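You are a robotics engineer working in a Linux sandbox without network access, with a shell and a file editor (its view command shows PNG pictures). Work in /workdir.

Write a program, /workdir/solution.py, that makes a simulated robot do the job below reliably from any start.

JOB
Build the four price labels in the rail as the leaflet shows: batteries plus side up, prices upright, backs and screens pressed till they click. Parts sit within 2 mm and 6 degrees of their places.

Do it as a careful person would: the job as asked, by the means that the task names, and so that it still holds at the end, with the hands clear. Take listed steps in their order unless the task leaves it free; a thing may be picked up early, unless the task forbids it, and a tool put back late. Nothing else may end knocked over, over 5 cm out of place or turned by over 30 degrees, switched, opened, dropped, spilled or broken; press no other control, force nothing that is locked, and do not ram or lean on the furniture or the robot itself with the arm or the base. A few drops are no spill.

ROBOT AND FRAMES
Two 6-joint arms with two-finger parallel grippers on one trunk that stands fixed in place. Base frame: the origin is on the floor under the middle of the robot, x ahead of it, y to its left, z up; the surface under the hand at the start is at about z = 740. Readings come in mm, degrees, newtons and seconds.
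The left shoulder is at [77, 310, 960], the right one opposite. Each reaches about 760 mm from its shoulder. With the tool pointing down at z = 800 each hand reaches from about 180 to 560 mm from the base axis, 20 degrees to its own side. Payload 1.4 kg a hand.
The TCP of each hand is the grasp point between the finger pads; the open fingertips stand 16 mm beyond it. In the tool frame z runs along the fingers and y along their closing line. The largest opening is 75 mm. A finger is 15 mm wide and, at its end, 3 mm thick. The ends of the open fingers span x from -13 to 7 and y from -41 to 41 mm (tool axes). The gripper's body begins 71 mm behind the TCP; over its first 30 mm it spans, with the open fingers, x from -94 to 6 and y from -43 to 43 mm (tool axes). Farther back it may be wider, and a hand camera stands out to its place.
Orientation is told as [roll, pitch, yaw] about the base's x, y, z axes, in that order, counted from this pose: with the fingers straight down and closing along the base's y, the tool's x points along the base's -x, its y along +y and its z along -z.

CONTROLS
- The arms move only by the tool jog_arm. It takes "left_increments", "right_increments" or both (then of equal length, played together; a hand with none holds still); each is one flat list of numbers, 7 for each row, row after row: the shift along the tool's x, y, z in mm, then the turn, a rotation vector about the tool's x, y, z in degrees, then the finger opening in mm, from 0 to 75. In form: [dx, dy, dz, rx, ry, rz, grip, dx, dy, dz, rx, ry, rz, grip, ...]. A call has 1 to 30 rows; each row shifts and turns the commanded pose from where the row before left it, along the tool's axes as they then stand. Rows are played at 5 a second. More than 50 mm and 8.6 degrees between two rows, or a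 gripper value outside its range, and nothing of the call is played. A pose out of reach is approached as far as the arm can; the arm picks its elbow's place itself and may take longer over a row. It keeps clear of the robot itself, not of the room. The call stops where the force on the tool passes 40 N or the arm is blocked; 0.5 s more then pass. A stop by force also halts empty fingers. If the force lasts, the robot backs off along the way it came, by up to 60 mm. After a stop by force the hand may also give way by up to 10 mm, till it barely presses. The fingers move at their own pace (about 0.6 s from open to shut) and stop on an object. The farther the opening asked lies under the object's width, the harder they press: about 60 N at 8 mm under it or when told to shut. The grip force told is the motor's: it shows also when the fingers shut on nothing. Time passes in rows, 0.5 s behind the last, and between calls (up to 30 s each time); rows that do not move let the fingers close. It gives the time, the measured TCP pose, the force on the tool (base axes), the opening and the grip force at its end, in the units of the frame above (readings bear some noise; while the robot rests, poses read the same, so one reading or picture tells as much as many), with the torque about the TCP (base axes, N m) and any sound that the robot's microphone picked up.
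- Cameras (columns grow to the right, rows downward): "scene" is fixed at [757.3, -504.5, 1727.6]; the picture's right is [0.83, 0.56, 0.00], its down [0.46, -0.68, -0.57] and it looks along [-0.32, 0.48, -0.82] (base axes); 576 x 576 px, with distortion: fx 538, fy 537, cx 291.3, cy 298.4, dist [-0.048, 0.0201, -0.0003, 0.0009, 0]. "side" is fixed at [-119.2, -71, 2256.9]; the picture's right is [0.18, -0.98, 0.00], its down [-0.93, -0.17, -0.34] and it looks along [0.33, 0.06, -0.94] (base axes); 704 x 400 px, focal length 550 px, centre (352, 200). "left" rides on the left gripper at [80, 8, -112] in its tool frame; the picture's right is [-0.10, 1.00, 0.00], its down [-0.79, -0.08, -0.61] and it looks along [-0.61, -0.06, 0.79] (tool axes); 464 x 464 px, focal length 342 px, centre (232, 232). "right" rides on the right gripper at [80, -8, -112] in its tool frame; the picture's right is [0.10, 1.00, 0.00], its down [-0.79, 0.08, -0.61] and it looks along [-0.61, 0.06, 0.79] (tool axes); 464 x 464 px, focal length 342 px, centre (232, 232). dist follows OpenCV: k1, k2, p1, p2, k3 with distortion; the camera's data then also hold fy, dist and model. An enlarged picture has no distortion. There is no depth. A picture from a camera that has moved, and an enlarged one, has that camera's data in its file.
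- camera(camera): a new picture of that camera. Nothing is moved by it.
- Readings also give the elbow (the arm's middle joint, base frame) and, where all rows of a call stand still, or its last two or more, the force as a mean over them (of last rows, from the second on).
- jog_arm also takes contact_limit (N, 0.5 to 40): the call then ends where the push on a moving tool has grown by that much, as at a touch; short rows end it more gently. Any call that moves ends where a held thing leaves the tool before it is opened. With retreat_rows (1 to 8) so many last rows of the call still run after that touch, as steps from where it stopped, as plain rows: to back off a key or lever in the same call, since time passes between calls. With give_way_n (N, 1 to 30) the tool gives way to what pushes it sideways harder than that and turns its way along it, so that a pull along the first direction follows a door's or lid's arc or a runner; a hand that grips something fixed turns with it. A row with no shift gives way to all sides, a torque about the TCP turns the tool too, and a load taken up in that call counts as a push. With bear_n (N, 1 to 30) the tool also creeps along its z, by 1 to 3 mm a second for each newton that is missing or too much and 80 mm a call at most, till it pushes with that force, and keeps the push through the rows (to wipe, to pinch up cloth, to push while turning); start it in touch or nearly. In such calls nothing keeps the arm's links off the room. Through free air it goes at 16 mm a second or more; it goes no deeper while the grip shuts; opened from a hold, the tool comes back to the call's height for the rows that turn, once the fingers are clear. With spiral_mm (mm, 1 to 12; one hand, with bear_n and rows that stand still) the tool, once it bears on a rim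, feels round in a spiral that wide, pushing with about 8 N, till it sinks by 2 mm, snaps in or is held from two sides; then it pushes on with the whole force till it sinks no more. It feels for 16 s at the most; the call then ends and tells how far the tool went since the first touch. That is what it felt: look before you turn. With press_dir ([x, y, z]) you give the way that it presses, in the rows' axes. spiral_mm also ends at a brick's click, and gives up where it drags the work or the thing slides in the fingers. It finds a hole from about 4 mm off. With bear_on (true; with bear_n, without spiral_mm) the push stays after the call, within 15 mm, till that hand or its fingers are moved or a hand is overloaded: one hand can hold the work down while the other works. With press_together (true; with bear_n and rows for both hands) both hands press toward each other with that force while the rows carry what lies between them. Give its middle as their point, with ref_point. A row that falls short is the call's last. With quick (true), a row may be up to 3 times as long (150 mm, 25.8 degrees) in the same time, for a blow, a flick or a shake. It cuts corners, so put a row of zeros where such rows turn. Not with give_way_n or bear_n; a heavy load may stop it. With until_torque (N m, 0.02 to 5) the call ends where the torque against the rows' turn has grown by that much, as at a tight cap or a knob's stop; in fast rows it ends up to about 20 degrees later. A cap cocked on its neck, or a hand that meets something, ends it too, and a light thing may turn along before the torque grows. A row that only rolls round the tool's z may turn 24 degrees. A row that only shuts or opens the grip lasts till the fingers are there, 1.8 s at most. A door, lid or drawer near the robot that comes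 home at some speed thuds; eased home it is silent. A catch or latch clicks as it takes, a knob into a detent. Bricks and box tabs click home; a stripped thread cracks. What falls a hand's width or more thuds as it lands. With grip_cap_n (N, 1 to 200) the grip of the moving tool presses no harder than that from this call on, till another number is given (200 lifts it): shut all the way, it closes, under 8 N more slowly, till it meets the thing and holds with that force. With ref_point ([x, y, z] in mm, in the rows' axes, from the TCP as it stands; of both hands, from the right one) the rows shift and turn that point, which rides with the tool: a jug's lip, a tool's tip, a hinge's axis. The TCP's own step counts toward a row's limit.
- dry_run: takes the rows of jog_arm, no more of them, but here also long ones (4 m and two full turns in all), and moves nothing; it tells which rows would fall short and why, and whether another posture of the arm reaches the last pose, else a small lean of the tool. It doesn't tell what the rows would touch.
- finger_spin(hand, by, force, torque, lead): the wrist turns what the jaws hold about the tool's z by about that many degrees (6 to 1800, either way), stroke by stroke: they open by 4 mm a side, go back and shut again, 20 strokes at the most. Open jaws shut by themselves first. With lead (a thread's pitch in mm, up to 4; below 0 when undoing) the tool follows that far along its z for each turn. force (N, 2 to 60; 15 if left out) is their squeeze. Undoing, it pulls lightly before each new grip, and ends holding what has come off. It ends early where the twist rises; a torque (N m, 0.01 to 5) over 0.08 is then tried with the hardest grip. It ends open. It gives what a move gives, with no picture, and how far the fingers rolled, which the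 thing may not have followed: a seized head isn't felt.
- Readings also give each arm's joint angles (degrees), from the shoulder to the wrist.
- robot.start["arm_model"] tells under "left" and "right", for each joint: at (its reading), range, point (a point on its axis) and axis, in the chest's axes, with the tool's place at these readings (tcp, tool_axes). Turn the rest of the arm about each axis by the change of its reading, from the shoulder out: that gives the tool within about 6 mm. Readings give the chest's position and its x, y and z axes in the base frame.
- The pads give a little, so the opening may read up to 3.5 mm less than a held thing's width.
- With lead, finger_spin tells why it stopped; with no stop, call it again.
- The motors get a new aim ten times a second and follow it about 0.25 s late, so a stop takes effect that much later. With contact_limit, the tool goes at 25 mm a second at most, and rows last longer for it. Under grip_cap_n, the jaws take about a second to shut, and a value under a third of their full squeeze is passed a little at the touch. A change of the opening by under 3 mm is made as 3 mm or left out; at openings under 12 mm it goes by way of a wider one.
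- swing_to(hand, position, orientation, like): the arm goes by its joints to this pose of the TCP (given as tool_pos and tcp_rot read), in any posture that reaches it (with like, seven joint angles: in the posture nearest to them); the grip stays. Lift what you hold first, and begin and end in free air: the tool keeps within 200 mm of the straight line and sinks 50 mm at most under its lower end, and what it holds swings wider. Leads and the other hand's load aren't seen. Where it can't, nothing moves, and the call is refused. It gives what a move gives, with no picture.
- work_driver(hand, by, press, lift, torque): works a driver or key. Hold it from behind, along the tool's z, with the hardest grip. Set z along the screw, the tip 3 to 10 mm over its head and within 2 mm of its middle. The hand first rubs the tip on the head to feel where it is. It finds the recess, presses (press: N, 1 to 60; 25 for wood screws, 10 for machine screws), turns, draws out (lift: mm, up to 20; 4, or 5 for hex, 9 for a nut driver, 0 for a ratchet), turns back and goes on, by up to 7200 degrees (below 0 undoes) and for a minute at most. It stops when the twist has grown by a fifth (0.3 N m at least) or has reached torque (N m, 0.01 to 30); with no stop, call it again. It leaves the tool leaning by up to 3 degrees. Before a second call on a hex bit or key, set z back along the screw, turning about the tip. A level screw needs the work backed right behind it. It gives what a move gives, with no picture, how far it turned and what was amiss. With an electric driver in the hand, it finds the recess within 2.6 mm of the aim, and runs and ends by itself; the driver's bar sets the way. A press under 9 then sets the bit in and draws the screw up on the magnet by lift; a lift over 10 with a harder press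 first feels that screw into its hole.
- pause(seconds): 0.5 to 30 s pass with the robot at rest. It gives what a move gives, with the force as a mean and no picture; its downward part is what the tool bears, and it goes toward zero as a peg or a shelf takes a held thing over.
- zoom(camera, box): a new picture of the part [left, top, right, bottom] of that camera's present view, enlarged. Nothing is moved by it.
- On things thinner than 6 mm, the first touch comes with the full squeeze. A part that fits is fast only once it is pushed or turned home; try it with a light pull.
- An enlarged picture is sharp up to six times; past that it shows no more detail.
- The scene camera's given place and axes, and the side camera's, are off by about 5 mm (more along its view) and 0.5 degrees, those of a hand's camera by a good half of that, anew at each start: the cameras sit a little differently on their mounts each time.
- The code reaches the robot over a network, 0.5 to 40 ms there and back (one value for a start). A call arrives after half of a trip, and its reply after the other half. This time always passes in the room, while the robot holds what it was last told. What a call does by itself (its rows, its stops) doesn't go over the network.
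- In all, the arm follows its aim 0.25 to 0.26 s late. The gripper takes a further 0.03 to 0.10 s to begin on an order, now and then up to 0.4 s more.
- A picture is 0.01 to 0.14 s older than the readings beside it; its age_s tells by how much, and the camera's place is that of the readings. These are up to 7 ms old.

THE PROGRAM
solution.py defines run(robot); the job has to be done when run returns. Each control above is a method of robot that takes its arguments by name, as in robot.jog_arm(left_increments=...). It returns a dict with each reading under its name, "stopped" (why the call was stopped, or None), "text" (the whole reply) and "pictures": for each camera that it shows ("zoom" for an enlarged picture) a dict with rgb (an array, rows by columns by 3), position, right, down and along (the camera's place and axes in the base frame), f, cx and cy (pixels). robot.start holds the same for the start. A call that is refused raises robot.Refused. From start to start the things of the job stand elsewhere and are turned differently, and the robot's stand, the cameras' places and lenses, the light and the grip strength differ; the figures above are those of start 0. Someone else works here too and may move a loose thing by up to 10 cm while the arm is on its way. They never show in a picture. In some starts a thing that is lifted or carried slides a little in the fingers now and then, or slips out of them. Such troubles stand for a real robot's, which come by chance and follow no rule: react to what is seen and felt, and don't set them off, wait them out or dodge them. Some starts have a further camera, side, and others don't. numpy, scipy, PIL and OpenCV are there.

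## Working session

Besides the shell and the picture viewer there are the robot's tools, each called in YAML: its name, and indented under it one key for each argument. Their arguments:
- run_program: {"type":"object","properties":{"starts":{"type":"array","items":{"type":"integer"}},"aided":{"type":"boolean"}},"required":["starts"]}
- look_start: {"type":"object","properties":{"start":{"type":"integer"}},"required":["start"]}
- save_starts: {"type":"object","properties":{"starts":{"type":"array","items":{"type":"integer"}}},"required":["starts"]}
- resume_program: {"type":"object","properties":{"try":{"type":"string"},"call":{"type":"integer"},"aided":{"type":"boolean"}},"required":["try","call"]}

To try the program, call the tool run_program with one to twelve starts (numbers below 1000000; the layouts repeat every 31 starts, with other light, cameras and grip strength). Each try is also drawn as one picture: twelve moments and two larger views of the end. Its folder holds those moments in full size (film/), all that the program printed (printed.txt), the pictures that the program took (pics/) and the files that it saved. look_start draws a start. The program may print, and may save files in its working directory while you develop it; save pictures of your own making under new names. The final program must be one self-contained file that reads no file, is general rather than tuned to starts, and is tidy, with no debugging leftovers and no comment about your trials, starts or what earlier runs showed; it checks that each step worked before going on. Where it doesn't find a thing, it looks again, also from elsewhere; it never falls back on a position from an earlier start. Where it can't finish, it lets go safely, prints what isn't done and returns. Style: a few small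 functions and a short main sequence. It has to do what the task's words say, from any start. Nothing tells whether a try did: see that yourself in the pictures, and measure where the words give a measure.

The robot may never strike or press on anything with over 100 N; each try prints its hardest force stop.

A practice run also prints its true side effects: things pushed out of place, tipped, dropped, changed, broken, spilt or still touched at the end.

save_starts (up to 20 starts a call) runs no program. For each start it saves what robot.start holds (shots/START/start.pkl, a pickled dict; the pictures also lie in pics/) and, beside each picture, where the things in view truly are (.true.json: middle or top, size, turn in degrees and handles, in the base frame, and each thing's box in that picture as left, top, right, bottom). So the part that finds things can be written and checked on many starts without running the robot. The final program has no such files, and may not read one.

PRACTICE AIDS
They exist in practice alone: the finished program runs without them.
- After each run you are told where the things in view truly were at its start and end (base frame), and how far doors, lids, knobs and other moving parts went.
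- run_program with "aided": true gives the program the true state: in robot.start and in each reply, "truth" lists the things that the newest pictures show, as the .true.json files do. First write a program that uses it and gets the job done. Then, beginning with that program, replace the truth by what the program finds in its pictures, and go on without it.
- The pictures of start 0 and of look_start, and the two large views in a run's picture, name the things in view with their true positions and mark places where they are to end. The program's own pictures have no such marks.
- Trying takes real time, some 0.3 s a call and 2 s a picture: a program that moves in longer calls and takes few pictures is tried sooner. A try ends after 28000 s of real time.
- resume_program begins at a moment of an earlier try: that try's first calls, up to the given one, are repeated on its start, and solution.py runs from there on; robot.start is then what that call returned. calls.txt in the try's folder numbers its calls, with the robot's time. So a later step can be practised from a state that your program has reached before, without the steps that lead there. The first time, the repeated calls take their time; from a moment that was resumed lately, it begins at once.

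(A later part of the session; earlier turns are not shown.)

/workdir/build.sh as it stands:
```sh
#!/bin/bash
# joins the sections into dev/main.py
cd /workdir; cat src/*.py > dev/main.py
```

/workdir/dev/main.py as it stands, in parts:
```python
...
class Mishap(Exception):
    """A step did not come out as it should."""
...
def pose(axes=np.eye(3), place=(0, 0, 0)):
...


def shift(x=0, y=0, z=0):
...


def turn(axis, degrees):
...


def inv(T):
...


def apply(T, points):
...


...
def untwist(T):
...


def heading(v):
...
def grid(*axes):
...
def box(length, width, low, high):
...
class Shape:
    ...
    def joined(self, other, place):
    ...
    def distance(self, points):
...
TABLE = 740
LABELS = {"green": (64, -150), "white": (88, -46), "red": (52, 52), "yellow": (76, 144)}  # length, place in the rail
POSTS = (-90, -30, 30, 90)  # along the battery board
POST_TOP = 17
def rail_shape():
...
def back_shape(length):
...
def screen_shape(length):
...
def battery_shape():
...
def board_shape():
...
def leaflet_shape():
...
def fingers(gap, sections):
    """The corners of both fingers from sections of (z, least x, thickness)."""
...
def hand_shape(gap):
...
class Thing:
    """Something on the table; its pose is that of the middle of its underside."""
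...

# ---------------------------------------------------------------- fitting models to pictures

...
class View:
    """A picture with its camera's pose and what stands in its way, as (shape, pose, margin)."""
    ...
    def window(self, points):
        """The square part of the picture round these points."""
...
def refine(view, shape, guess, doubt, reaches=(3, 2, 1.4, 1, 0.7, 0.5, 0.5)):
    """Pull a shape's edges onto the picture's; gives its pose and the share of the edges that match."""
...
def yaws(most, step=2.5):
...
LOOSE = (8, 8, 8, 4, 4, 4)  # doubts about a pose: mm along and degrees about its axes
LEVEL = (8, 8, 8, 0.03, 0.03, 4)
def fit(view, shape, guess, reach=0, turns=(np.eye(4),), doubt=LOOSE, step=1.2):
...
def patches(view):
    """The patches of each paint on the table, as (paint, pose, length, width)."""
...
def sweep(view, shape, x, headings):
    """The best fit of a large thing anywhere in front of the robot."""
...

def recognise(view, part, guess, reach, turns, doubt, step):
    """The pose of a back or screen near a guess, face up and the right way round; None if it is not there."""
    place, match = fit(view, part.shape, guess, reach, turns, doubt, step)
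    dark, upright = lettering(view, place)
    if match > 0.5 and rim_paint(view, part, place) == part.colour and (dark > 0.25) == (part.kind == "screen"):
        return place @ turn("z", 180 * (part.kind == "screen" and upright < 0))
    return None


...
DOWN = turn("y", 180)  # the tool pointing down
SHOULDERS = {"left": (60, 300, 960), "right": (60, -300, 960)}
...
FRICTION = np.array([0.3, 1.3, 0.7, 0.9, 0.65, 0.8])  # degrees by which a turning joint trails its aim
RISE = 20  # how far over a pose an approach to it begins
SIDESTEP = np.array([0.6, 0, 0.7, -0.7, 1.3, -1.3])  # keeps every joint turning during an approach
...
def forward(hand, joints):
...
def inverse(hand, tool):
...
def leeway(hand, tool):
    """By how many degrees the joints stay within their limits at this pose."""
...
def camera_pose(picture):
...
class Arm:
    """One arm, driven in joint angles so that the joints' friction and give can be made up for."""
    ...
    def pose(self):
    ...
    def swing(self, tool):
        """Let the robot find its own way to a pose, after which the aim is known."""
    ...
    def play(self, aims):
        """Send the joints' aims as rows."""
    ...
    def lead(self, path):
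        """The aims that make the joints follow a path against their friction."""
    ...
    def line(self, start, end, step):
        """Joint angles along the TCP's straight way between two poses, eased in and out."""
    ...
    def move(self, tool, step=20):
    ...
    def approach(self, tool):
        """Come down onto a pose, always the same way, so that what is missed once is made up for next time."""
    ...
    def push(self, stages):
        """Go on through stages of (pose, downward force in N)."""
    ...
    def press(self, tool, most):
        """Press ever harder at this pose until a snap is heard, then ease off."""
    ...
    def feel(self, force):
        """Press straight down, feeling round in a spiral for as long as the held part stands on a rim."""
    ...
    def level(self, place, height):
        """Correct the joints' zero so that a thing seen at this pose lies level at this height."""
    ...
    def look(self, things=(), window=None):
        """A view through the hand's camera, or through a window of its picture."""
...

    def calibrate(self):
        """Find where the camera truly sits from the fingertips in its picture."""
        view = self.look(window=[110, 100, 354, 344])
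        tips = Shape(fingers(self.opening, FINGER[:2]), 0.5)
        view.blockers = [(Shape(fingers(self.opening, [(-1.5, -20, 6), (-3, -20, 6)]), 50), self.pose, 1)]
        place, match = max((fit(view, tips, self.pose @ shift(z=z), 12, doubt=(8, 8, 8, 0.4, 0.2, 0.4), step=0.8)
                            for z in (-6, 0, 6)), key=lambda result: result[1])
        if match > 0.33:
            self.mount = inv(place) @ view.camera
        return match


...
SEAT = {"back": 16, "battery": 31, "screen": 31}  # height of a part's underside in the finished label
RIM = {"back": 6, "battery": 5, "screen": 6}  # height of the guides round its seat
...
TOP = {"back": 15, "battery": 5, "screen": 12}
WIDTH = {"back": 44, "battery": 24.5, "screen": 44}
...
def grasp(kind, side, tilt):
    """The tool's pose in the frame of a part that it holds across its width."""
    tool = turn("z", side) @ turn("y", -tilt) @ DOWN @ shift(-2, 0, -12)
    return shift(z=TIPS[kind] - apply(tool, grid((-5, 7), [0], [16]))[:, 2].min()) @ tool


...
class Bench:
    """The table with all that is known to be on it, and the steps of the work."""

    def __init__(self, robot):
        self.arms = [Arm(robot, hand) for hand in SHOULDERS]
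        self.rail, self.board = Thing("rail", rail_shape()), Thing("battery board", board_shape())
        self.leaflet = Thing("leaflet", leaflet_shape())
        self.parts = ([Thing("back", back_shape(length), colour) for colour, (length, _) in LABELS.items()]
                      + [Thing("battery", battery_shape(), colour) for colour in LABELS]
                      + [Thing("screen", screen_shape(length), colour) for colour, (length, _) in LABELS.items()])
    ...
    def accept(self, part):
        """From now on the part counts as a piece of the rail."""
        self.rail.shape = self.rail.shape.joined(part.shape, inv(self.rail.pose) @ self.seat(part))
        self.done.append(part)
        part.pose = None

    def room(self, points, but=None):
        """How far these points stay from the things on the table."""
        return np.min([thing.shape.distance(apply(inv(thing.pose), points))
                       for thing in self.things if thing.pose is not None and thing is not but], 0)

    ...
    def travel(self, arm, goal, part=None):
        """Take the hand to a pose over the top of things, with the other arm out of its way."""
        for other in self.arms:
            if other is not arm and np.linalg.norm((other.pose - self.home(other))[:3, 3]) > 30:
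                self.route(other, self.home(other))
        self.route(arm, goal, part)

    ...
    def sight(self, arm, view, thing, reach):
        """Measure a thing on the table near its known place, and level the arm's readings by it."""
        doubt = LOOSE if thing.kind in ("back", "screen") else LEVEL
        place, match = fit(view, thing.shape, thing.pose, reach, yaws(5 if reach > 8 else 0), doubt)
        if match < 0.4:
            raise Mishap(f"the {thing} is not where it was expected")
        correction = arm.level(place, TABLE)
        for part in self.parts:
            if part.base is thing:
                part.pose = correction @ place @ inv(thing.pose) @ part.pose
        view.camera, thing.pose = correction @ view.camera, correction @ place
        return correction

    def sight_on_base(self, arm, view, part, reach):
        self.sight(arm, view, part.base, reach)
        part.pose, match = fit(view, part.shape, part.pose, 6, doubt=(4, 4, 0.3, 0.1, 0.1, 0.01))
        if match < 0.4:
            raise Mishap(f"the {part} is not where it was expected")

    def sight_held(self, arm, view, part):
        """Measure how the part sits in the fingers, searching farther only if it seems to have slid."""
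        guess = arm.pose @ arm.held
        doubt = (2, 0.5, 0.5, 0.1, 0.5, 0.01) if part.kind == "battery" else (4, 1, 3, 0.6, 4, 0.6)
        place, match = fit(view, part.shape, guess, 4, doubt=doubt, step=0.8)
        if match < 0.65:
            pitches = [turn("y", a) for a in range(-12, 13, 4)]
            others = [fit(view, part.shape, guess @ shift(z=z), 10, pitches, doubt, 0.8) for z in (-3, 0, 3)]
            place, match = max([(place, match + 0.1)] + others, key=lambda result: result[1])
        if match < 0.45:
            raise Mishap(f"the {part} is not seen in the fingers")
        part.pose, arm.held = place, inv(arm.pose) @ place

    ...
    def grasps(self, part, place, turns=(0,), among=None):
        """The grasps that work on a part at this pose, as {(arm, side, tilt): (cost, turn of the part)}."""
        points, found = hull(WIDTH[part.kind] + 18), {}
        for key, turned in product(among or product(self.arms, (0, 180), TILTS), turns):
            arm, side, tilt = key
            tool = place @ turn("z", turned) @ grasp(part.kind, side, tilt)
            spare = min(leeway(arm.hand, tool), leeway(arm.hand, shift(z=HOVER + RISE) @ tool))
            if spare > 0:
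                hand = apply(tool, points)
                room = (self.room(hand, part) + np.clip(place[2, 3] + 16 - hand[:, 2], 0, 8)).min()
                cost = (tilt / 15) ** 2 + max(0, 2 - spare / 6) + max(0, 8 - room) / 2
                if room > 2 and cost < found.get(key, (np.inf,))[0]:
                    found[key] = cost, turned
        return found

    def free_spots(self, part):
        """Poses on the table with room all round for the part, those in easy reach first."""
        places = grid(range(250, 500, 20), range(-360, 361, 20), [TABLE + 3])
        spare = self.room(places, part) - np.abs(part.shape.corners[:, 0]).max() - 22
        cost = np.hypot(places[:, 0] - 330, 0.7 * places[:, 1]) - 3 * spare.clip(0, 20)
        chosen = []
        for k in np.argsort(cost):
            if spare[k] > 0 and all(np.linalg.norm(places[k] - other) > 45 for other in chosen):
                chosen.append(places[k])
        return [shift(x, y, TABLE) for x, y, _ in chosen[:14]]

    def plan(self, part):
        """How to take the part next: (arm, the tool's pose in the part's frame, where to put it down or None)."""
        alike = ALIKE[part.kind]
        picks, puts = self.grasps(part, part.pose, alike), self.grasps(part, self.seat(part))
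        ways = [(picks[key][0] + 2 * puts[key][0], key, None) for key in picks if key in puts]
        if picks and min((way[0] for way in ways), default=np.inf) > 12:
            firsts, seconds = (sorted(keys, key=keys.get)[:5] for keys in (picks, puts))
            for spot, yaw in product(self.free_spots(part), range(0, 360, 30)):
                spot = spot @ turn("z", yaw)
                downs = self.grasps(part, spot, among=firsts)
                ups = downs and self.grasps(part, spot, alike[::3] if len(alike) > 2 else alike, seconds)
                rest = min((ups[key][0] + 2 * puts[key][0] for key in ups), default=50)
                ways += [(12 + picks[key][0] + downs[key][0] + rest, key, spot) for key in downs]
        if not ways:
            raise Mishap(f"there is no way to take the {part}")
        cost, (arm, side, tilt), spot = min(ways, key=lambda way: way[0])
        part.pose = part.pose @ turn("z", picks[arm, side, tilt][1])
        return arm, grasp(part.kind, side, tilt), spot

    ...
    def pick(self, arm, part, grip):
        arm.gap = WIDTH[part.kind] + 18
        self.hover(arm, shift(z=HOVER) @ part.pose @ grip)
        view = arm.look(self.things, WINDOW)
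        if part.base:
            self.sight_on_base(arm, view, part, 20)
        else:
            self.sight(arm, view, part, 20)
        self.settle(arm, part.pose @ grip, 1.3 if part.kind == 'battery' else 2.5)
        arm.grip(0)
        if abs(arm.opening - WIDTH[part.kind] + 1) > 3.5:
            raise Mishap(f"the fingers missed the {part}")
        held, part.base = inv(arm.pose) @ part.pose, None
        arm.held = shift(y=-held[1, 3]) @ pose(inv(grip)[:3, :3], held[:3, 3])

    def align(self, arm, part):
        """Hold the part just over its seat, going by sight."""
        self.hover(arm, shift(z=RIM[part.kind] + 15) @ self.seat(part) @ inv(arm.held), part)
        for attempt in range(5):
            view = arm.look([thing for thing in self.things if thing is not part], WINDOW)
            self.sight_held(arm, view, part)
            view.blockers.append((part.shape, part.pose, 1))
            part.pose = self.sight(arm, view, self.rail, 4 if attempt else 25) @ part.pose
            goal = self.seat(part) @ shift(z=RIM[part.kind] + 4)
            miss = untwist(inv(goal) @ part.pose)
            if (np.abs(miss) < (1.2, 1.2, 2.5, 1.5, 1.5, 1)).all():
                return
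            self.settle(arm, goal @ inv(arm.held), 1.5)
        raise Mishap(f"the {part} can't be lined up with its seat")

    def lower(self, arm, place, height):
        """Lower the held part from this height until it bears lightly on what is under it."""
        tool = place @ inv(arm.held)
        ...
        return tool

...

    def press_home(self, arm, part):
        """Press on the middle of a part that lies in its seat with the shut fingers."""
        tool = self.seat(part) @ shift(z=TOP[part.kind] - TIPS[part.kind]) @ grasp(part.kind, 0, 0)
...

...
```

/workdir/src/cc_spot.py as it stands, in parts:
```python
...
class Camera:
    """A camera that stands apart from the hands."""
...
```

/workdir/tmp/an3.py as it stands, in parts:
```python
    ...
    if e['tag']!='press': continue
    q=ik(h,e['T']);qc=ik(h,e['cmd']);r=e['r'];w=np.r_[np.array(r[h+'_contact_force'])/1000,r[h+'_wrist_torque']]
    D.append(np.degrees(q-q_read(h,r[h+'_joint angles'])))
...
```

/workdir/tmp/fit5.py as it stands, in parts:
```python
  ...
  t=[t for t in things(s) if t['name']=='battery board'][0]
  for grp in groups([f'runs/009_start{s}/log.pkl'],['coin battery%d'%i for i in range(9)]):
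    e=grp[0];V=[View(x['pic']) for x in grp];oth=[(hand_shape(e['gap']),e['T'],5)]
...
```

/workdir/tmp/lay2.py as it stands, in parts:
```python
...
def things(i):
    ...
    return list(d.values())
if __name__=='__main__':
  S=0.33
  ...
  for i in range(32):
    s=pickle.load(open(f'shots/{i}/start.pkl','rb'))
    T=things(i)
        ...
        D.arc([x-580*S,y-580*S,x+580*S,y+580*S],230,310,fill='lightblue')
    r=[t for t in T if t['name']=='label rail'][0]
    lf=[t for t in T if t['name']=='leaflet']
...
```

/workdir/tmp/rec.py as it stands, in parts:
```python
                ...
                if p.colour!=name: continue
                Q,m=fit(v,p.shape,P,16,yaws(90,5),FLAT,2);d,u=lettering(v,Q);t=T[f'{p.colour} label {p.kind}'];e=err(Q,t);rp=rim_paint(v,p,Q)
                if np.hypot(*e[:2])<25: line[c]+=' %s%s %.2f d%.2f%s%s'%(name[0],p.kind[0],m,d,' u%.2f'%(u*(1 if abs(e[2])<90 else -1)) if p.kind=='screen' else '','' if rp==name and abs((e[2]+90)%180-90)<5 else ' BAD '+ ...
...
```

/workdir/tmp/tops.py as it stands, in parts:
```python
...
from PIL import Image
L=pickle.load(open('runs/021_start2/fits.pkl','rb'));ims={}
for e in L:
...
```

```bash
cd /workdir; cp src/f_job.py tmp/f_job_old.py; cat > src/f_job.py <<'E'
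# ---------------------------------------------------------------- the job

TIPS = {"back": 9.5, "battery": 0, "screen": 5.5}  # height of the fingertips over a part's underside in a grasp
ALIKE = {"back": (0, 180), "battery": range(0, 360, 15), "screen": (0,)}  # turns that leave a part the same
TILTS = (0, 10, 20, 30, 40, -10, -20)
WINDOW = [82, 20, 382, 320]  # the part of a hand's picture round the fingertips
HOVER = 30
OUTLOOKS = [(230, 320, 15, 10), (330, 320, 15, 20), (270, 110, -20, 0), (330, 110, -20, 20)]  # x, y, yaw, tilt
CAMERA_AND_WRIST = np.r_[grid((55, 105), (-35, 0, 35), (-135, -90)), grid((-80, -10), (-36, 36), (-130, -180, -240))]


def grasp(kind, side, tilt):
    """The tool's pose in the frame of a part that it holds across its width."""
    tool = turn("z", side) @ turn("y", -tilt) @ DOWN @ shift(-2, 0, -12)
    return shift(z=TIPS[kind] - apply(tool, grid((-5, 7), [0], [16]))[:, 2].min()) @ tool


def hull(gap):
    return np.r_[hand_shape(gap).points, CAMERA_AND_WRIST]


def outlook(arm, x, y, yaw, tilt):
    """A pose high over the arm's own side of the table; the first of the outlooks is its home."""
    side = np.sign(SHOULDERS[arm.hand][1])
    return shift(x, side * y, TABLE + 230) @ turn("z", side * yaw) @ turn("y", -tilt) @ DOWN


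def home(arm):
    return outlook(arm, *OUTLOOKS[0])


class Bench:
    """The table with all that is known to be on it, and the steps of the work."""

    def __init__(self, robot):
        self.arms = [Arm(robot, hand) for hand in SHOULDERS]
        self.cameras = [Camera(robot, name) for name in ("scene", "side") if name in robot.start["pictures"]]
        self.rail, self.board = Thing("rail", rail_shape()), Thing("board", board_shape(), "wood")
        self.leaflet = Thing("leaflet", leaflet_shape())
        self.parts = ([Thing("back", back_shape(length), colour) for colour, (length, _) in LABELS.items()]
                      + [Thing("battery", battery_shape(), colour) for colour in LABELS]
                      + [Thing("screen", screen_shape(length), colour) for colour, (length, _) in LABELS.items()])
        self.things = [self.rail, self.board, self.leaflet] + self.parts  # all but the parts that are built in

    def seat(self, part):
        return self.rail.pose @ shift(LABELS[part.colour][1], 0, SEAT[part.kind])

    def accept(self, part):
        """From now on the part counts as a piece of the rail."""
        self.rail.shape = self.rail.shape.joined(part.shape, inv(self.rail.pose) @ self.seat(part))
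        self.things.remove(part)

    def room(self, points, but=None):
        """How far these points stay from the things on the table."""
        return np.min([np.full(len(points), 500)] + [thing.shape.distance(apply(inv(thing.pose), points))
                      for thing in self.things if thing.pose is not None and thing is not but], 0)

    # ---- moving about

    def travel(self, arm, goal, part=None):
        """Take the hand to a pose over the top of things, with the other arm out of its way."""
        for other in self.arms:
            if other is not arm:
                self.park(other)
        self.route(arm, goal, part)

    def park(self, arm):
        if np.linalg.norm((arm.pose - home(arm))[:3, 3]) > 30:
            self.route(arm, home(arm))

    def route(self, arm, goal, part=None):
        points = hull(arm.opening) if part is None else np.r_[hull(arm.opening), apply(arm.held, part.shape.corners)]
        here = forward(arm.hand, arm.goal)
        start, end = (shift(z=max(0, TABLE + 58 - apply(T, points)[:, 2].min())) @ T for T in (here, goal))
        middle = shift(330, (start[1, 3] + end[1, 3]) / 2, TABLE + 130) @ DOWN
        for stops in ([start, end], [start, middle, end]):
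            across = [joints for a, b in zip(stops, stops[1:]) for joints in arm.line(a, b, 35)]
            poses = [forward(arm.hand, joints) for joints in across]
            least = min(15, *(self.room(apply(T, points), part).min() - 3 for T in (start, end)))
            if all(leeway(arm.hand, T) > -8 and self.room(apply(T, points), part).min() > least for T in poses):
                break
        up = arm.line(here, start, 20) if start[2, 3] > here[2, 3] + 2 else []
        down = arm.line(end, goal, 20) if end[2, 3] > goal[2, 3] + 2 else []
        arm.play(arm.lead(up + across + down + [inverse(arm.hand, goal)] * 2))

    def hover(self, arm, tool, part=None):
        self.travel(arm, shift(z=RISE) @ tool, part)
        self.settle(arm, tool, 3.5)

    def settle(self, arm, tool, within):
        for _ in range(3):
            arm.approach(tool)
            if np.linalg.norm((arm.pose - tool)[:3, 3]) < within:
                return

    # ---- finding things

    def scan(self, camera):
        """Look for the things whose place is not known, first in the whole picture and then closely."""
        wide = camera.look([self.leaflet])
        if self.leaflet.pose is None:
            place, match = sweep(wide, self.leaflet.shape, 700, (-120, -90, -60))
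            self.leaflet.put(place if match > 0.5 else None)
        hints = [(paint, place, length, width) for paint, place, length, width in patches(wide)
                 if (150 < length < 300 and 20 < width < 80 if paint == "wood" else 40 < length < 130 and 30 < width < 100)]
        if self.rail.pose is None:
            hints.insert(0, (None, sweep(wide, self.rail.shape, 390, (-120, -90, -60, 60, 90, 120))[0], 380, 60))
        for paint, guess, length, width in sorted(hints, key=lambda hint: hint[0] == "white"):
            wanted = [thing for thing in self.things
                      if thing.colour == paint and thing.pose is None and thing.kind not in ("leaflet", "battery")]
            if wanted and self.room(guess[None, :3, 3] + (0, 0, 5))[0] > 0:
                close = camera.look(self.things, wide.window(apply(guess, box(length + 50, width + 50, 0, 22))))
                for thing in wanted:
                    place = recognise(close, thing, guess, camera.doubt)
                    if place is not None:
                        place = camera.level(place, TABLE) @ place
                        thing.put(shift(*place[:2, 3], TABLE) @ turn("z", heading(place[:2, 0])))
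                        break

    def find(self, wanted):
        """Look until these things are found: from the fixed cameras, then with a hand here and there."""
        for spot, arm in [(None, None)] + list(product(OUTLOOKS, self.arms)):
            if all(thing.pose is not None for thing in wanted):
                return
            if arm:
                arm.gap = 75
                self.travel(arm, outlook(arm, *spot))
            for camera in self.cameras + [arm] * bool(arm):
                if any(thing.pose is None for thing in wanted):
                    self.scan(camera)

    def prepare(self):
        """Measure the hands' cameras, find everything and give each label the battery that lies nearest to it."""
        for arm in self.arms:
            arm.swing(home(arm))
            arm.calibrate()
        self.find([thing for thing in self.things if thing.kind != "battery"])
        if self.rail.pose is None or self.board.pose is None:
            raise Mishap("the rail or the battery board is not found")
        posts = sorted((self.board.pose @ shift(x, 0, POST_TOP) for x in POSTS), key=lambda T: (inv(self.rail.pose) @ T)[0, 3])
        for battery, post in zip([part for part in self.parts if part.kind == "battery"], posts):
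            battery.put(post, self.board)

    # ---- looking closely

    def sight(self, arm, view, thing, reach):
        """Measure a thing on the table near its known place, and level the arm's readings by it."""
        doubt = LOOSE if thing in self.parts else LEVEL
        place, match = fit(view, thing.shape, thing.pose, reach, yaws(5 if reach > 8 else 0), doubt)
        if match < (0.5 if thing in self.parts else 0.4):
            raise Mishap(f"the {thing} is not where it was expected", thing)
        correction = arm.level(place, TABLE)
        view.camera = correction @ view.camera
        thing.put(correction @ place)
        return correction

    def sight_on_base(self, arm, view, part, reach):
        self.sight(arm, view, part.base, reach)
        doubt = (4, 4, 0.3, 0.1, 0.1, 0.01) if part.kind == "battery" else (4, 4, 2, 4, 4, 4)
        place, match = fit(view, part.shape, part.pose, 6, doubt=doubt)
        if match < 0.4:
            raise Mishap(f"the {part} is not where it was expected", part)
        part.put(place, part.base)

    def sight_held(self, arm, view, part):
        """Measure how the part sits in the fingers, searching farther only if it seems to have slid."""
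        guess = arm.pose @ arm.held
        doubt = (2, 0.5, 0.5, 0.1, 0.5, 0.01) if part.kind == "battery" else (4, 1, 3, 0.6, 4, 0.6)
        place, match = fit(view, part.shape, guess, 4, doubt=doubt, step=0.8)
        if match < 0.65:
            pitches = [turn("y", a) for a in range(-12, 13, 4)]
            others = [fit(view, part.shape, guess @ shift(z=z), 10, pitches, doubt, 0.8) for z in (-3, 0, 3)]
            place, match = max([(place, match + 0.1)] + others, key=lambda result: result[1])
        if match < 0.45:
            raise Mishap(f"the {part} is not seen in the fingers")
        arm.held = inv(arm.pose) @ place

    def inspect(self, arm, part):
        """Tell if the part that was just let go of lies in its seat; otherwise note where it lies."""
        part.put(self.seat(part), self.rail)
        view = arm.look(self.things, WINDOW)
        self.sight(arm, view, self.rail, 14)
        place, match = refine(view, part.shape, part.pose, (1, 1, 0.5, 0.3, 0.3, 0.5))
        miss = untwist(inv(part.pose) @ place)
        if match > 0.5 and np.abs(miss[:2]).max() < 2.5:
            return True
        place, match = fit(view, part.shape, part.pose @ shift(z=3), 15, yaws(10, 5), (4, 4, 2, 6, 6, 4))
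        part.put(*((place, self.rail) if match > 0.5 else (None,)))
        return False

    # ---- planning

    def grasps(self, part, place, turns=(0,), among=None):
        """The grasps that work on a part at this pose, as {(arm, side, tilt): (cost, turn of the part)}."""
        points, found = hull(WIDTH[part.kind] + 18), {}
        for key, turned in product(among or product(self.arms, (0, 180), TILTS), turns):
            arm, side, tilt = key
            tool = place @ turn("z", turned) @ grasp(part.kind, side, tilt)
            spare = min(leeway(arm.hand, tool), leeway(arm.hand, shift(z=HOVER + RISE) @ tool))
            if spare > 0:
                hand = apply(tool, points)
                room = (self.room(hand, part) + np.clip(place[2, 3] + 16 - hand[:, 2], 0, 8)).min()
                cost = (tilt / 15) ** 2 + max(0, 2 - spare / 6) + max(0, 8 - room) / 2
                if room > 2 and cost < found.get(key, (np.inf,))[0]:
                    found[key] = cost, turned
        return found

    def free_spots(self, part):
        """Poses on the table with room all round for the part, those in easy reach first."""
        places = grid(range(250, 500, 20), range(-360, 361, 20), [TABLE + 3])
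        spare = self.room(places, part) - np.abs(part.shape.corners[:, 0]).max() - 22
        cost = np.hypot(places[:, 0] - 330, 0.7 * places[:, 1]) - 3 * spare.clip(0, 20)
        chosen = []
        for k in np.argsort(cost):
            if spare[k] > 0 and all(np.linalg.norm(places[k] - other) > 45 for other in chosen):
                chosen.append(places[k])
        return [shift(x, y, TABLE) @ turn("z", yaw) for x, y, _ in chosen[:14] for yaw in range(0, 360, 30)]

    def plan(self, part):
        """How to take the part next: (arm, the tool's pose in the part's frame, where to put it down or None)."""
        alike = ALIKE[part.kind]
        picks, puts = self.grasps(part, part.pose, alike), self.grasps(part, self.seat(part))
        ways = [(picks[key][0] + 2 * puts[key][0], key, None) for key in picks if key in puts]
        if picks and min((way[0] for way in ways), default=np.inf) > 12:
            firsts, seconds = (sorted(keys, key=keys.get)[:5] for keys in (picks, puts))
            for spot in self.free_spots(part):
                downs = self.grasps(part, spot, among=firsts)
                ups = downs and self.grasps(part, spot, alike[::3] if len(alike) > 2 else alike, seconds)
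                rest = min((ups[key][0] + 2 * puts[key][0] for key in ups), default=50)
                ways += [(12 + picks[key][0] + downs[key][0] + rest, key, spot) for key in downs]
        if not ways:
            return None, None, None
        cost, (arm, side, tilt), spot = min(ways, key=lambda way: way[0])
        part.put(part.pose @ turn("z", picks[arm, side, tilt][1]), part.base)
        return arm, grasp(part.kind, side, tilt), spot

    def plan_drag(self, part):
        """How to draw a part nearer with the shut fingertips: (arm, the tool's pose in its frame, the shift)."""
        arm = min(self.arms, key=lambda arm: np.linalg.norm(part.pose[:3, 3] - SHOULDERS[arm.hand]))
        outward, points, ways = heading(part.pose[:3, 3] - SHOULDERS[arm.hand]), hull(0), []
        half = part.shape.corners.max(0)[:2] - 9
        for (x, y), tilt, swung, spin in product(grid((-half[0], 0, half[0]), (-half[1], 0, half[1])),
                                                 range(0, 61, 10), (0, -20, 20), (0, -45, 45, -90, 90)):
            tool = turn("z", outward + swung) @ turn("y", -tilt) @ DOWN @ turn("z", spin)
            tool = shift(*apply(part.pose, np.array([x, y, TOP[part.kind] + 2]))) @ tool @ shift(-1, 0, -15)
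            spare = min(leeway(arm.hand, tool), leeway(arm.hand, shift(z=HOVER + RISE) @ tool))
            if spare > 0:
                hand = apply(tool, points)
                room = min(self.room(hand, part).min(), hand[:, 2].min() - TABLE)
                ways.append(((tilt / 15) ** 2 + abs(spin) / 45 + np.hypot(x, y) / 15 + max(0, 3 - spare / 4)
                             + 2 * max(0, 9 - room), tool))
        if not ways:
            raise Mishap(f"the {part} is out of reach")
        tool, outline = min(ways, key=lambda way: way[0])[1], apply(part.pose, part.shape.points[::5])
        pulls = [(turn("z", outward + aside) @ shift(-length))[:3, 3]
                 for length in (100, 70, 40) for aside in (0, -20, 20, -40, 40, -60, 60)]
        least = min(15, self.room(outline, part).min() - 1)
        for pull in pulls:
            if all(self.room(outline + share * pull, part).min() > least for share in np.linspace(0.2, 1.2, 6)):
                return arm, inv(part.pose) @ tool, shift(*pull)
        raise Mishap(f"the {part} is hemmed in")

    # ---- handling

    def drag(self, part):
        arm, touch, pull = self.plan_drag(part)
        arm.gap = 60
        self.hover(arm, shift(z=HOVER) @ part.pose @ touch)
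        self.sight(arm, arm.look(self.things, WINDOW), part, 30)
        tool, arm.gap = part.pose @ touch, 0
        self.settle(arm, shift(z=8) @ tool, 3)
        arm.push([(shift(z=4) @ tool, 0), (tool, 0), (tool, 2), (tool, 4)])
        arm.move(pull @ tool, 8, force=4)
        arm.move(shift(z=40) @ pull @ tool)
        part.put(None)

    def pick(self, arm, part, grip):
        arm.gap = WIDTH[part.kind] + 18
        self.hover(arm, shift(z=HOVER) @ part.pose @ grip)
        view = arm.look(self.things, WINDOW)
        if part.base:
            self.sight_on_base(arm, view, part, 30)
        else:
            self.sight(arm, view, part, 30)
        self.settle(arm, part.pose @ grip, 1.3 if part.kind == 'battery' else 2.5)
        arm.grip(0)
        if abs(arm.opening - WIDTH[part.kind] + 1) > 3.5:
            raise Mishap(f"the fingers missed the {part}", part)
        held = inv(arm.pose) @ part.pose
        arm.held = shift(y=-held[1, 3]) @ pose(inv(grip)[:3, :3], held[:3, 3])
        part.put(None)

    def align(self, arm, part):
        """Hold the part just over its seat, going by sight."""
        self.hover(arm, shift(z=RIM[part.kind] + 15) @ self.seat(part) @ inv(arm.held), part)
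        for attempt in range(5):
            view = arm.look(self.things, WINDOW)
            self.sight_held(arm, view, part)
            view.blockers.append((part.shape, arm.pose @ arm.held, 1))
            self.sight(arm, view, self.rail, 4 if attempt else 30)
            goal = self.seat(part) @ shift(z=RIM[part.kind] + 4)
            miss = untwist(inv(goal) @ arm.pose @ arm.held)
            if (np.abs(miss) < (1.2, 1.2, 2.5, 1.5, 1.5, 1)).all():
                return
            self.settle(arm, goal @ inv(arm.held), 1.5)
        raise Mishap(f"the {part} can't be lined up with its seat")

    def lower(self, arm, place, height):
        """Lower the held part from this height until it bears lightly on what is under it."""
        tool = place @ inv(arm.held)
        arm.push([(shift(z=z) @ tool, 0) for z in np.arange(height, -1, -2)] + [(tool, 2), (tool, 3)])
        return tool

    def let_go(self, arm, part):
        arm.grip(WIDTH[part.kind] + 18)
        arm.held = None
        arm.move(shift(z=30) @ arm.pose)
        if arm.adrift:
            arm.swing(shift(z=10) @ arm.pose)

    def put_down(self, arm, part, spot):
        self.travel(arm, shift(z=14) @ spot @ inv(arm.held), part)
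        self.lower(arm, spot @ shift(z=-2), 12)
        part.put(spot)
        self.let_go(arm, part)

    def insert(self, arm, part):
        arm.snapped = False
        tool = self.lower(arm, self.seat(part), RIM[part.kind] + 2)
        if part.kind != "battery":
            if arm.pose[2, 3] - tool[2, 3] > 3.3:
                arm.feel(20)
            else:
                arm.press(tool, 22)
        self.let_go(arm, part)

    def press_home(self, arm, part, grip):
        """Press on the middle of a part that lies in its seat with the shut fingers."""
        tool = self.seat(part) @ shift(z=TOP[part.kind] - TIPS[part.kind]) @ grip
        self.travel(arm, shift(z=HOVER) @ tool)
        arm.gap = 0
        arm.approach(shift(z=10) @ tool)
        arm.push([(shift(z=z) @ tool, 0) for z in range(8, -1, -2)])
        arm.press(tool, 34)
        arm.move(shift(z=25) @ tool)
        arm.grip(WIDTH[part.kind] + 18)

    def advance(self, part):
        """Take the part one move nearer to its seat, or into it."""
        arm, grip, spot = self.plan(part)
        if arm is None:
            return self.drag(part)
        self.pick(arm, part, grip)
        if spot is not None:
            return self.put_down(arm, part, spot)
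        self.align(arm, part)
        self.insert(arm, part)
        seated = self.inspect(arm, part)
        if part.kind != "battery" and not arm.snapped and part.pose is not None:
            self.press_home(arm, part, grip)
            seated = self.inspect(arm, part)
        if part.kind == "battery" and seated or part.kind != "battery" and arm.snapped:
            self.accept(part)

    def recover(self, part):
        """Get the hands empty and up in the clear."""
        for arm in self.arms:
            if arm.held is not None and arm.opening > WIDTH[part.kind] - 6:
                if arm.adrift:
                    arm.swing(shift(z=20) @ arm.pose)
                spots = [(-leeway(arm.hand, spot @ inv(arm.held)), spot) for spot in self.free_spots(part)]
                self.put_down(arm, part, min(spots, key=lambda item: item[0])[1])
            elif arm.adrift or arm.gap == 0:
                self.let_go(arm, part)

    def install(self, part):
        for _ in range(8):
            try:
                self.find([self.rail, part.base or part])
                if part.pose is None or self.rail.pose is None:
                    break
                self.advance(part)
            except Mishap as mishap:
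                print(f"Trying again: {mishap}.")
                self.recover(part)
                for thing in mishap.lost:
                    thing.put(None)
            if part not in self.things:
                return
        raise Mishap(f"the {part} is " + ("not found" if part.pose is None else "not in its seat"))


def run(robot):
    bench = Bench(robot)
    try:
        bench.prepare()
        for part in bench.parts:
            bench.install(part)
    except Mishap as mishap:
        print(f"Stopping: {mishap}. Not built in:", ", ".join(str(part) for part in bench.parts if part in bench.things))
    for arm in bench.arms:
        bench.park(arm)
E
./build.sh; cat > dev/harness.py <<'E'
"""development wrapper: logging and truth"""
import sys,time,pickle,traceback,builtins
import numpy as np
import main as M
from main import *
np.set_printoptions(precision=1,suppress=True,linewidth=200)
LOG=[];ROBOT=None;TRUTH={};T0=time.time();OUT=None;NOTES=[]
class Spy:
    def __init__(s,r): s.r=r;s.start=r.start;s.Refused=r.Refused;s.t=0;s.n=0;s.pics=0;s.truth=[];s.take(r.start)
    def take(s,r):
        s.t=r.get('time',s.t)
        if r.get('truth'):
            s.truth=r['truth']
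            for t in s.truth:
                if 'coin' not in t['name']: TRUTH[t['name']]=t
    def __getattr__(s,k):
        f=getattr(s.r,k)
        def g(**kw):
            s.n+=1;r=f(**kw);s.take(r);s.pics+=k in('camera','zoom')
            if k not in('camera','zoom'):
                extra=[l for l in r['text'].split('\n') if l and not l.startswith(('time','left','right','chest','head pan','stopped in'))]
                if extra or r['stopped']: say('  reply',(r['stopped'] or '')[:130],extra)
            return r
        return g
def say(*a): OUT.write(' '.join(('[%d %.0f] '%(ROBOT.n,ROBOT.t)+' '.join(map(str,a))).split())+'\n');OUT.flush()
def note(*a): say('!!',*a);NOTES.append('%d:'%ROBOT.n+' '.join(map(str,a)).replace("Trying again: ","").replace("label's ","").replace('the ','')[:70])
def wrap(obj,name,after=None,before=None):
    f=getattr(obj,name)
    def g(*a,**k):
        if before: before(*a,**k)
        r=f(*a,**k)
        if after: after(r,*a,**k)
        return r
    setattr(obj,name,g)
def truth_pose(t): return shift(t['centre'][0],t['centre'][1],t['foot_top_z'][0])@turn('z',t['yaw'])
def name_of(p): return {'rail':'label rail','battery':'coin battery','board':'battery board'}.get(p.kind,f'{p.colour} label {p.kind}' if p.colour else p.kind)
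def true_miss(p):
    D=[t for t in ROBOT.truth if t['name']==name_of(p)];r=TRUTH.get('label rail')
    if not D or not r: return None
    seat=truth_pose(r)@shift(LABELS[p.colour][1],0,SEAT[p.kind])
    t=min(D,key=lambda t:np.linalg.norm(t['centre']-seat[:3,3]))
    return np.r_[apply(inv(seat),truth_pose(t)[:3,3]),(t['yaw']-r['yaw']+180)%360-180,t['tilt']]
def true_place(p):
    D=[t for t in ROBOT.truth if t['name']==name_of(p)] if p.kind=='battery' else [TRUTH.get(name_of(p))]
    return [(t['centre'],t['yaw'],t['tilt']) for t in D if t]
def xy(T): return None if T is None else np.r_[T[:3,3],heading(T[:2,0])]
def start(robot,snap=True):
    global ROBOT,OUT
    ROBOT=Spy(robot);OUT=open('log.txt','w');M.print=note
    def fitted(r,view,shape,guess,*a,**k):
        LOG.append(dict(n=ROBOT.n,view=view,cam=view.camera.copy(),blockers=list(view.blockers),shape=shape,guess=guess,args=a,kw=k,place=r[0],match=r[1]))
    wrap(M,'fit',fitted)
    wrap(Arm,'calibrate',lambda r,a:say('calib %.2f'%r,untwist(a.mount)))
    wrap(Arm,'approach',lambda r,a,tool,**k:say('  am',untwist(inv(tool)@a.pose),))
    wrap(Arm,'push',lambda r,a,st:say('  push',st[-1][1],'off',untwist(inv(st[-1][0])@a.pose),'F',a.reply[a.hand+'_contact_force']))
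    wrap(Arm,'feel',lambda r,a,f:say('  felt',a.snapped,'F',a.reply[a.hand+'_contact_force']))
    wrap(Arm,'grip',lambda r,a,g:g==0 and say('  grip',a.opening))
    wrap(M,'recognise',lambda r,v,t,g,d:r is not None and say('  found',t,'%.2f'%max(e['match'] for e in LOG if e['n']==ROBOT.n),xy(r),'true',true_place(t)))
    wrap(Bench,'scan',before=lambda b,c:say('scan',c.name,[str(t) for t in b.things if t.pose is None and t.kind!='battery'][:4]))
    wrap(Bench,'sight',lambda r,b,a,v,t,*x:say('  sight',t,'%.2f'%LOG[-1]['match'],untwist(inv(LOG[-1]['guess'])@LOG[-1]['place'])))
    wrap(Bench,'sight_on_base',lambda r,b,a,v,t,*x:say('  on base',t,'%.2f'%LOG[-1]['match'],untwist(inv(LOG[-1]['guess'])@LOG[-1]['place'])))
    wrap(Bench,'sight_held',lambda r,b,a,v,p:say('  held %.2f'%max(e['match'] for e in LOG if e['n']==ROBOT.n),untwist(a.held@DOWN),'over seat',untwist(inv(b.seat(p))@a.pose@a.held),'true',true_miss(p)))
    wrap(Bench,'plan',lambda r,b,p:say('PLAN',p,xy(p.pose),'true',true_place(p),r[0] and (r[0].hand,'tilt %.0f'%np.degrees(np.arccos(-r[1][2,2])),xy(r[2]))))
    wrap(Bench,'plan_drag',lambda r,b,p:(say('  drag',r[0].hand,r[1][:3,3],inverse(r[0].hand,p.pose@r[1]),r[2][:3,3]),NOTES.append('%d:drag'%ROBOT.n)))
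    last={};wrap(M,'refine',lambda r,v,s,g,d,*a:d[0]==1 and last.update(r=r,g=g))
    wrap(Bench,'inspect',lambda r,b,a,p:say('  inspect',r,'snapped',a.snapped,'%.2f'%last['r'][1],untwist(inv(last['g'])@last['r'][0]),'true',true_miss(p)))
    wrap(Bench,'press_home',before=lambda b,a,p,g:NOTES.append('%d:press'%ROBOT.n))
    def accepted(r,b,p):
        m=true_miss(p)
        if m is not None and (np.abs(m[:3]).max()>1.8 or m[4]>3 or p.kind=='screen' and abs(m[3])>5): note('WRONG',p,m)
    wrap(Bench,'accept',accepted)
    if snap: wrap(Bench,'advance',before=lambda b,p:snapshot(b))
    return ROBOT
def finish():
    for e in LOG: e['view'].soft=None
    pickle.dump(LOG,open('fits.pkl','wb'));print('; '.join(NOTES[:14]),'| %d pictures, %.0f s'%(ROBOT.pics,time.time()-T0))
def snapshot(b):
    rs=[(a.reply) for a in b.arms]
    for a in b.arms+b.cameras: a.robot=None
    for a in b.arms: a.reply={k:v for k,v in a.reply.items() if k not in('pictures','truth')}
    pickle.dump(b,open('state_%d.pkl'%ROBOT.n,'wb'))
    for a in b.arms+b.cameras: a.robot=ROBOT
    for a,p in zip(b.arms,rs): a.reply=p
def restore(run,n):
    b=pickle.load(open('/workdir/runs/%s/state_%d.pkl'%(run,n),'rb'));ROBOT.n=n
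    for a in b.arms+b.cameras: a.robot=ROBOT
    return b
def whole(robot):
    robot=start(robot)
    try: M.run(robot)
    except Exception: traceback.print_exc(file=OUT);NOTES.insert(0,'CRASH '+traceback.format_exc()[-200:])
    finish()
E
cat > solution.py <<'E'
import sys; sys.path.insert(0,'/workdir/dev')
import harness
def run(robot): harness.whole(robot)
E
cat > tmp/plan2.py <<'E'
import sys,pickle,time;sys.path[:0]=['dev','tmp']
from harness import *
from lay2 import things
def bench(i):
    class R: start=pickle.load(open(f'shots/{i}/start.pkl','rb'))
    b=Bench(R);T=things(i);D={t['name']:t for t in T}
    for p in b.things:
        if p.kind!='battery' and name_of(p) in D: p.put(truth_pose(D[name_of(p)]))
    if b.leaflet.pose is None:
        for c in ('side','scene'):
            p=R.start['pictures'][c];P,m=sweep(View(p,camera_pose(p),[]),b.leaflet.shape,700,(-120,-90,-60))
            if m>0.6: b.leaflet.put(P);break
    return b
if __name__=='__main__':
  b=bench(0);print([(leeway(a.hand,outlook(a,*o)),inverse(a.hand,outlook(a,*o))) for a in b.arms[:1] for o in OUTLOOKS])
  for i in (5,6,8,10,13,16,18,20,22,24,25,29):
    b=bench(i)
    for p in b.parts:
        if p.kind=='battery' or b.grasps(p,p.pose,ALIKE[p.kind]): continue
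        t0=time.time()
        try: a,t,pull=b.plan_drag(p)
        except Mishap as m: print(i,m);continue
        T=p.pose@t;h=apply(T,hull(0));print(i,p,'%.0f'%np.linalg.norm((p.pose[:3,3]-SHOULDERS[a.hand])[:2]),t[:3,3],'tilt %.0f'%np.degrees(np.arccos(-T[2,2])),inverse(a.hand,T),'room %.0f'%b.room(h,p).min(),'low %.0f'%(h[len(h)//3:,2].min()-TABLE),pull[:2,3],'%.1f'%(time.time()-t0),end=' ')
        p.put(pull@p.pose);print(len(b.grasps(p,p.pose,ALIKE[p.kind])))
E
python tmp/plan2.py
```

```text
[(np.float64(13.470083350995324), array([  7.4, -22.1, 123.7,  68.5,  -1.3,  -7.5])), (np.float64(27.602697754814415), array([  3.6,  -9. , 115. ,  54.4,  -3.9, -10.7])), (np.float64(7.6855339812605195), array([-39.2,  11.4,  94.3,  74.3,   0. , -19.2])), (np.float64(27.820575864700857), array([-35.9,   4.1, 102.4,  54.2,  -5.4, -15. ]))]
5 yellow label's screen 650 [ 4.3 19.2 27. ] tilt 30 [-12.9  71.3  48.4  30.3   2.  -86.5] room 38 low 30 [-95.6  29.2] 0.7 4
6 red label's screen 586 [ -1.7 -17.2  28.3] tilt 20 [-3.9 67.  50.  43.9  6.  61.7] room 67 low 28 [-100.     2.7] 1.0 12
8 white label's back 680 [ 5.9  7.7 28.5] tilt 40 [ 17.   75.9  44.4  19.8   2.9 -86.5] room 25 low 31 [-97.6 -21.6] 0.6 2
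10 green label's back 552 [ 0.6 -4.1 31.4] tilt 20 [ 1.  65.9 50.6 43.5  0.   0. ] room 38 low 31 [-100.    -1.8] 1.1 14
13 green label's screen 583 [ -2.2 -17.   28.3] tilt 20 [-1.2 66.1 51.8 42.9  5.9 61.5] room 63 low 28 [-100.    -2.2] 1.0 10
16 yellow label's back 613 [  2.1 -19.4  30.5] tilt 30 [11.4 68.7 47.8 33.5  0.2  0.4] room 41 low 29 [-98.2 -18.9] 0.9 14
18 yellow label's screen 658 [-33.8   5.8  27. ] tilt 30 [ -2.9  70.3  50.5  29.2   1.3 -87.7] room 26 low 30 [-58.2 -81.3] 0.8 0
20 red label's back 598 [-3.  -4.3 31.1] tilt 20 [ 10.1  69.1  47.9  43.1   1.6 -85.5] room 34 low 34 [-99.6  -9.2] 0.9 14
22 yellow label's screen 606 [33.3 14.5 28.3] tilt 20 [ 1.3 67.3 49.5 44.2  6.2 62.3] room 25 low 28 [-99.9  -5.1] 1.0 4
24 white label's screen 703 [-44.5   1.8  25.5] tilt 40 [ -2.3  71.9  53.4  14.8   2.8 -86.7] room 11 low 28 [-99.3  11.7] 0.5 2
25 yellow label's back 667 [31.  20.5 30. ] tilt 30 [ 2.7 72.4 45.6 32.1 -1.2 87.9] room 35 low 29 [-99.6  -9. ] 0.7 0
29 green label's back 583 [-0.8 17.6 31.3] tilt 20 [ 7.8 65.7 52.  43.3  6.2 62.4] room 36 low 31 [-98.3  18.6] 0.9 14
```

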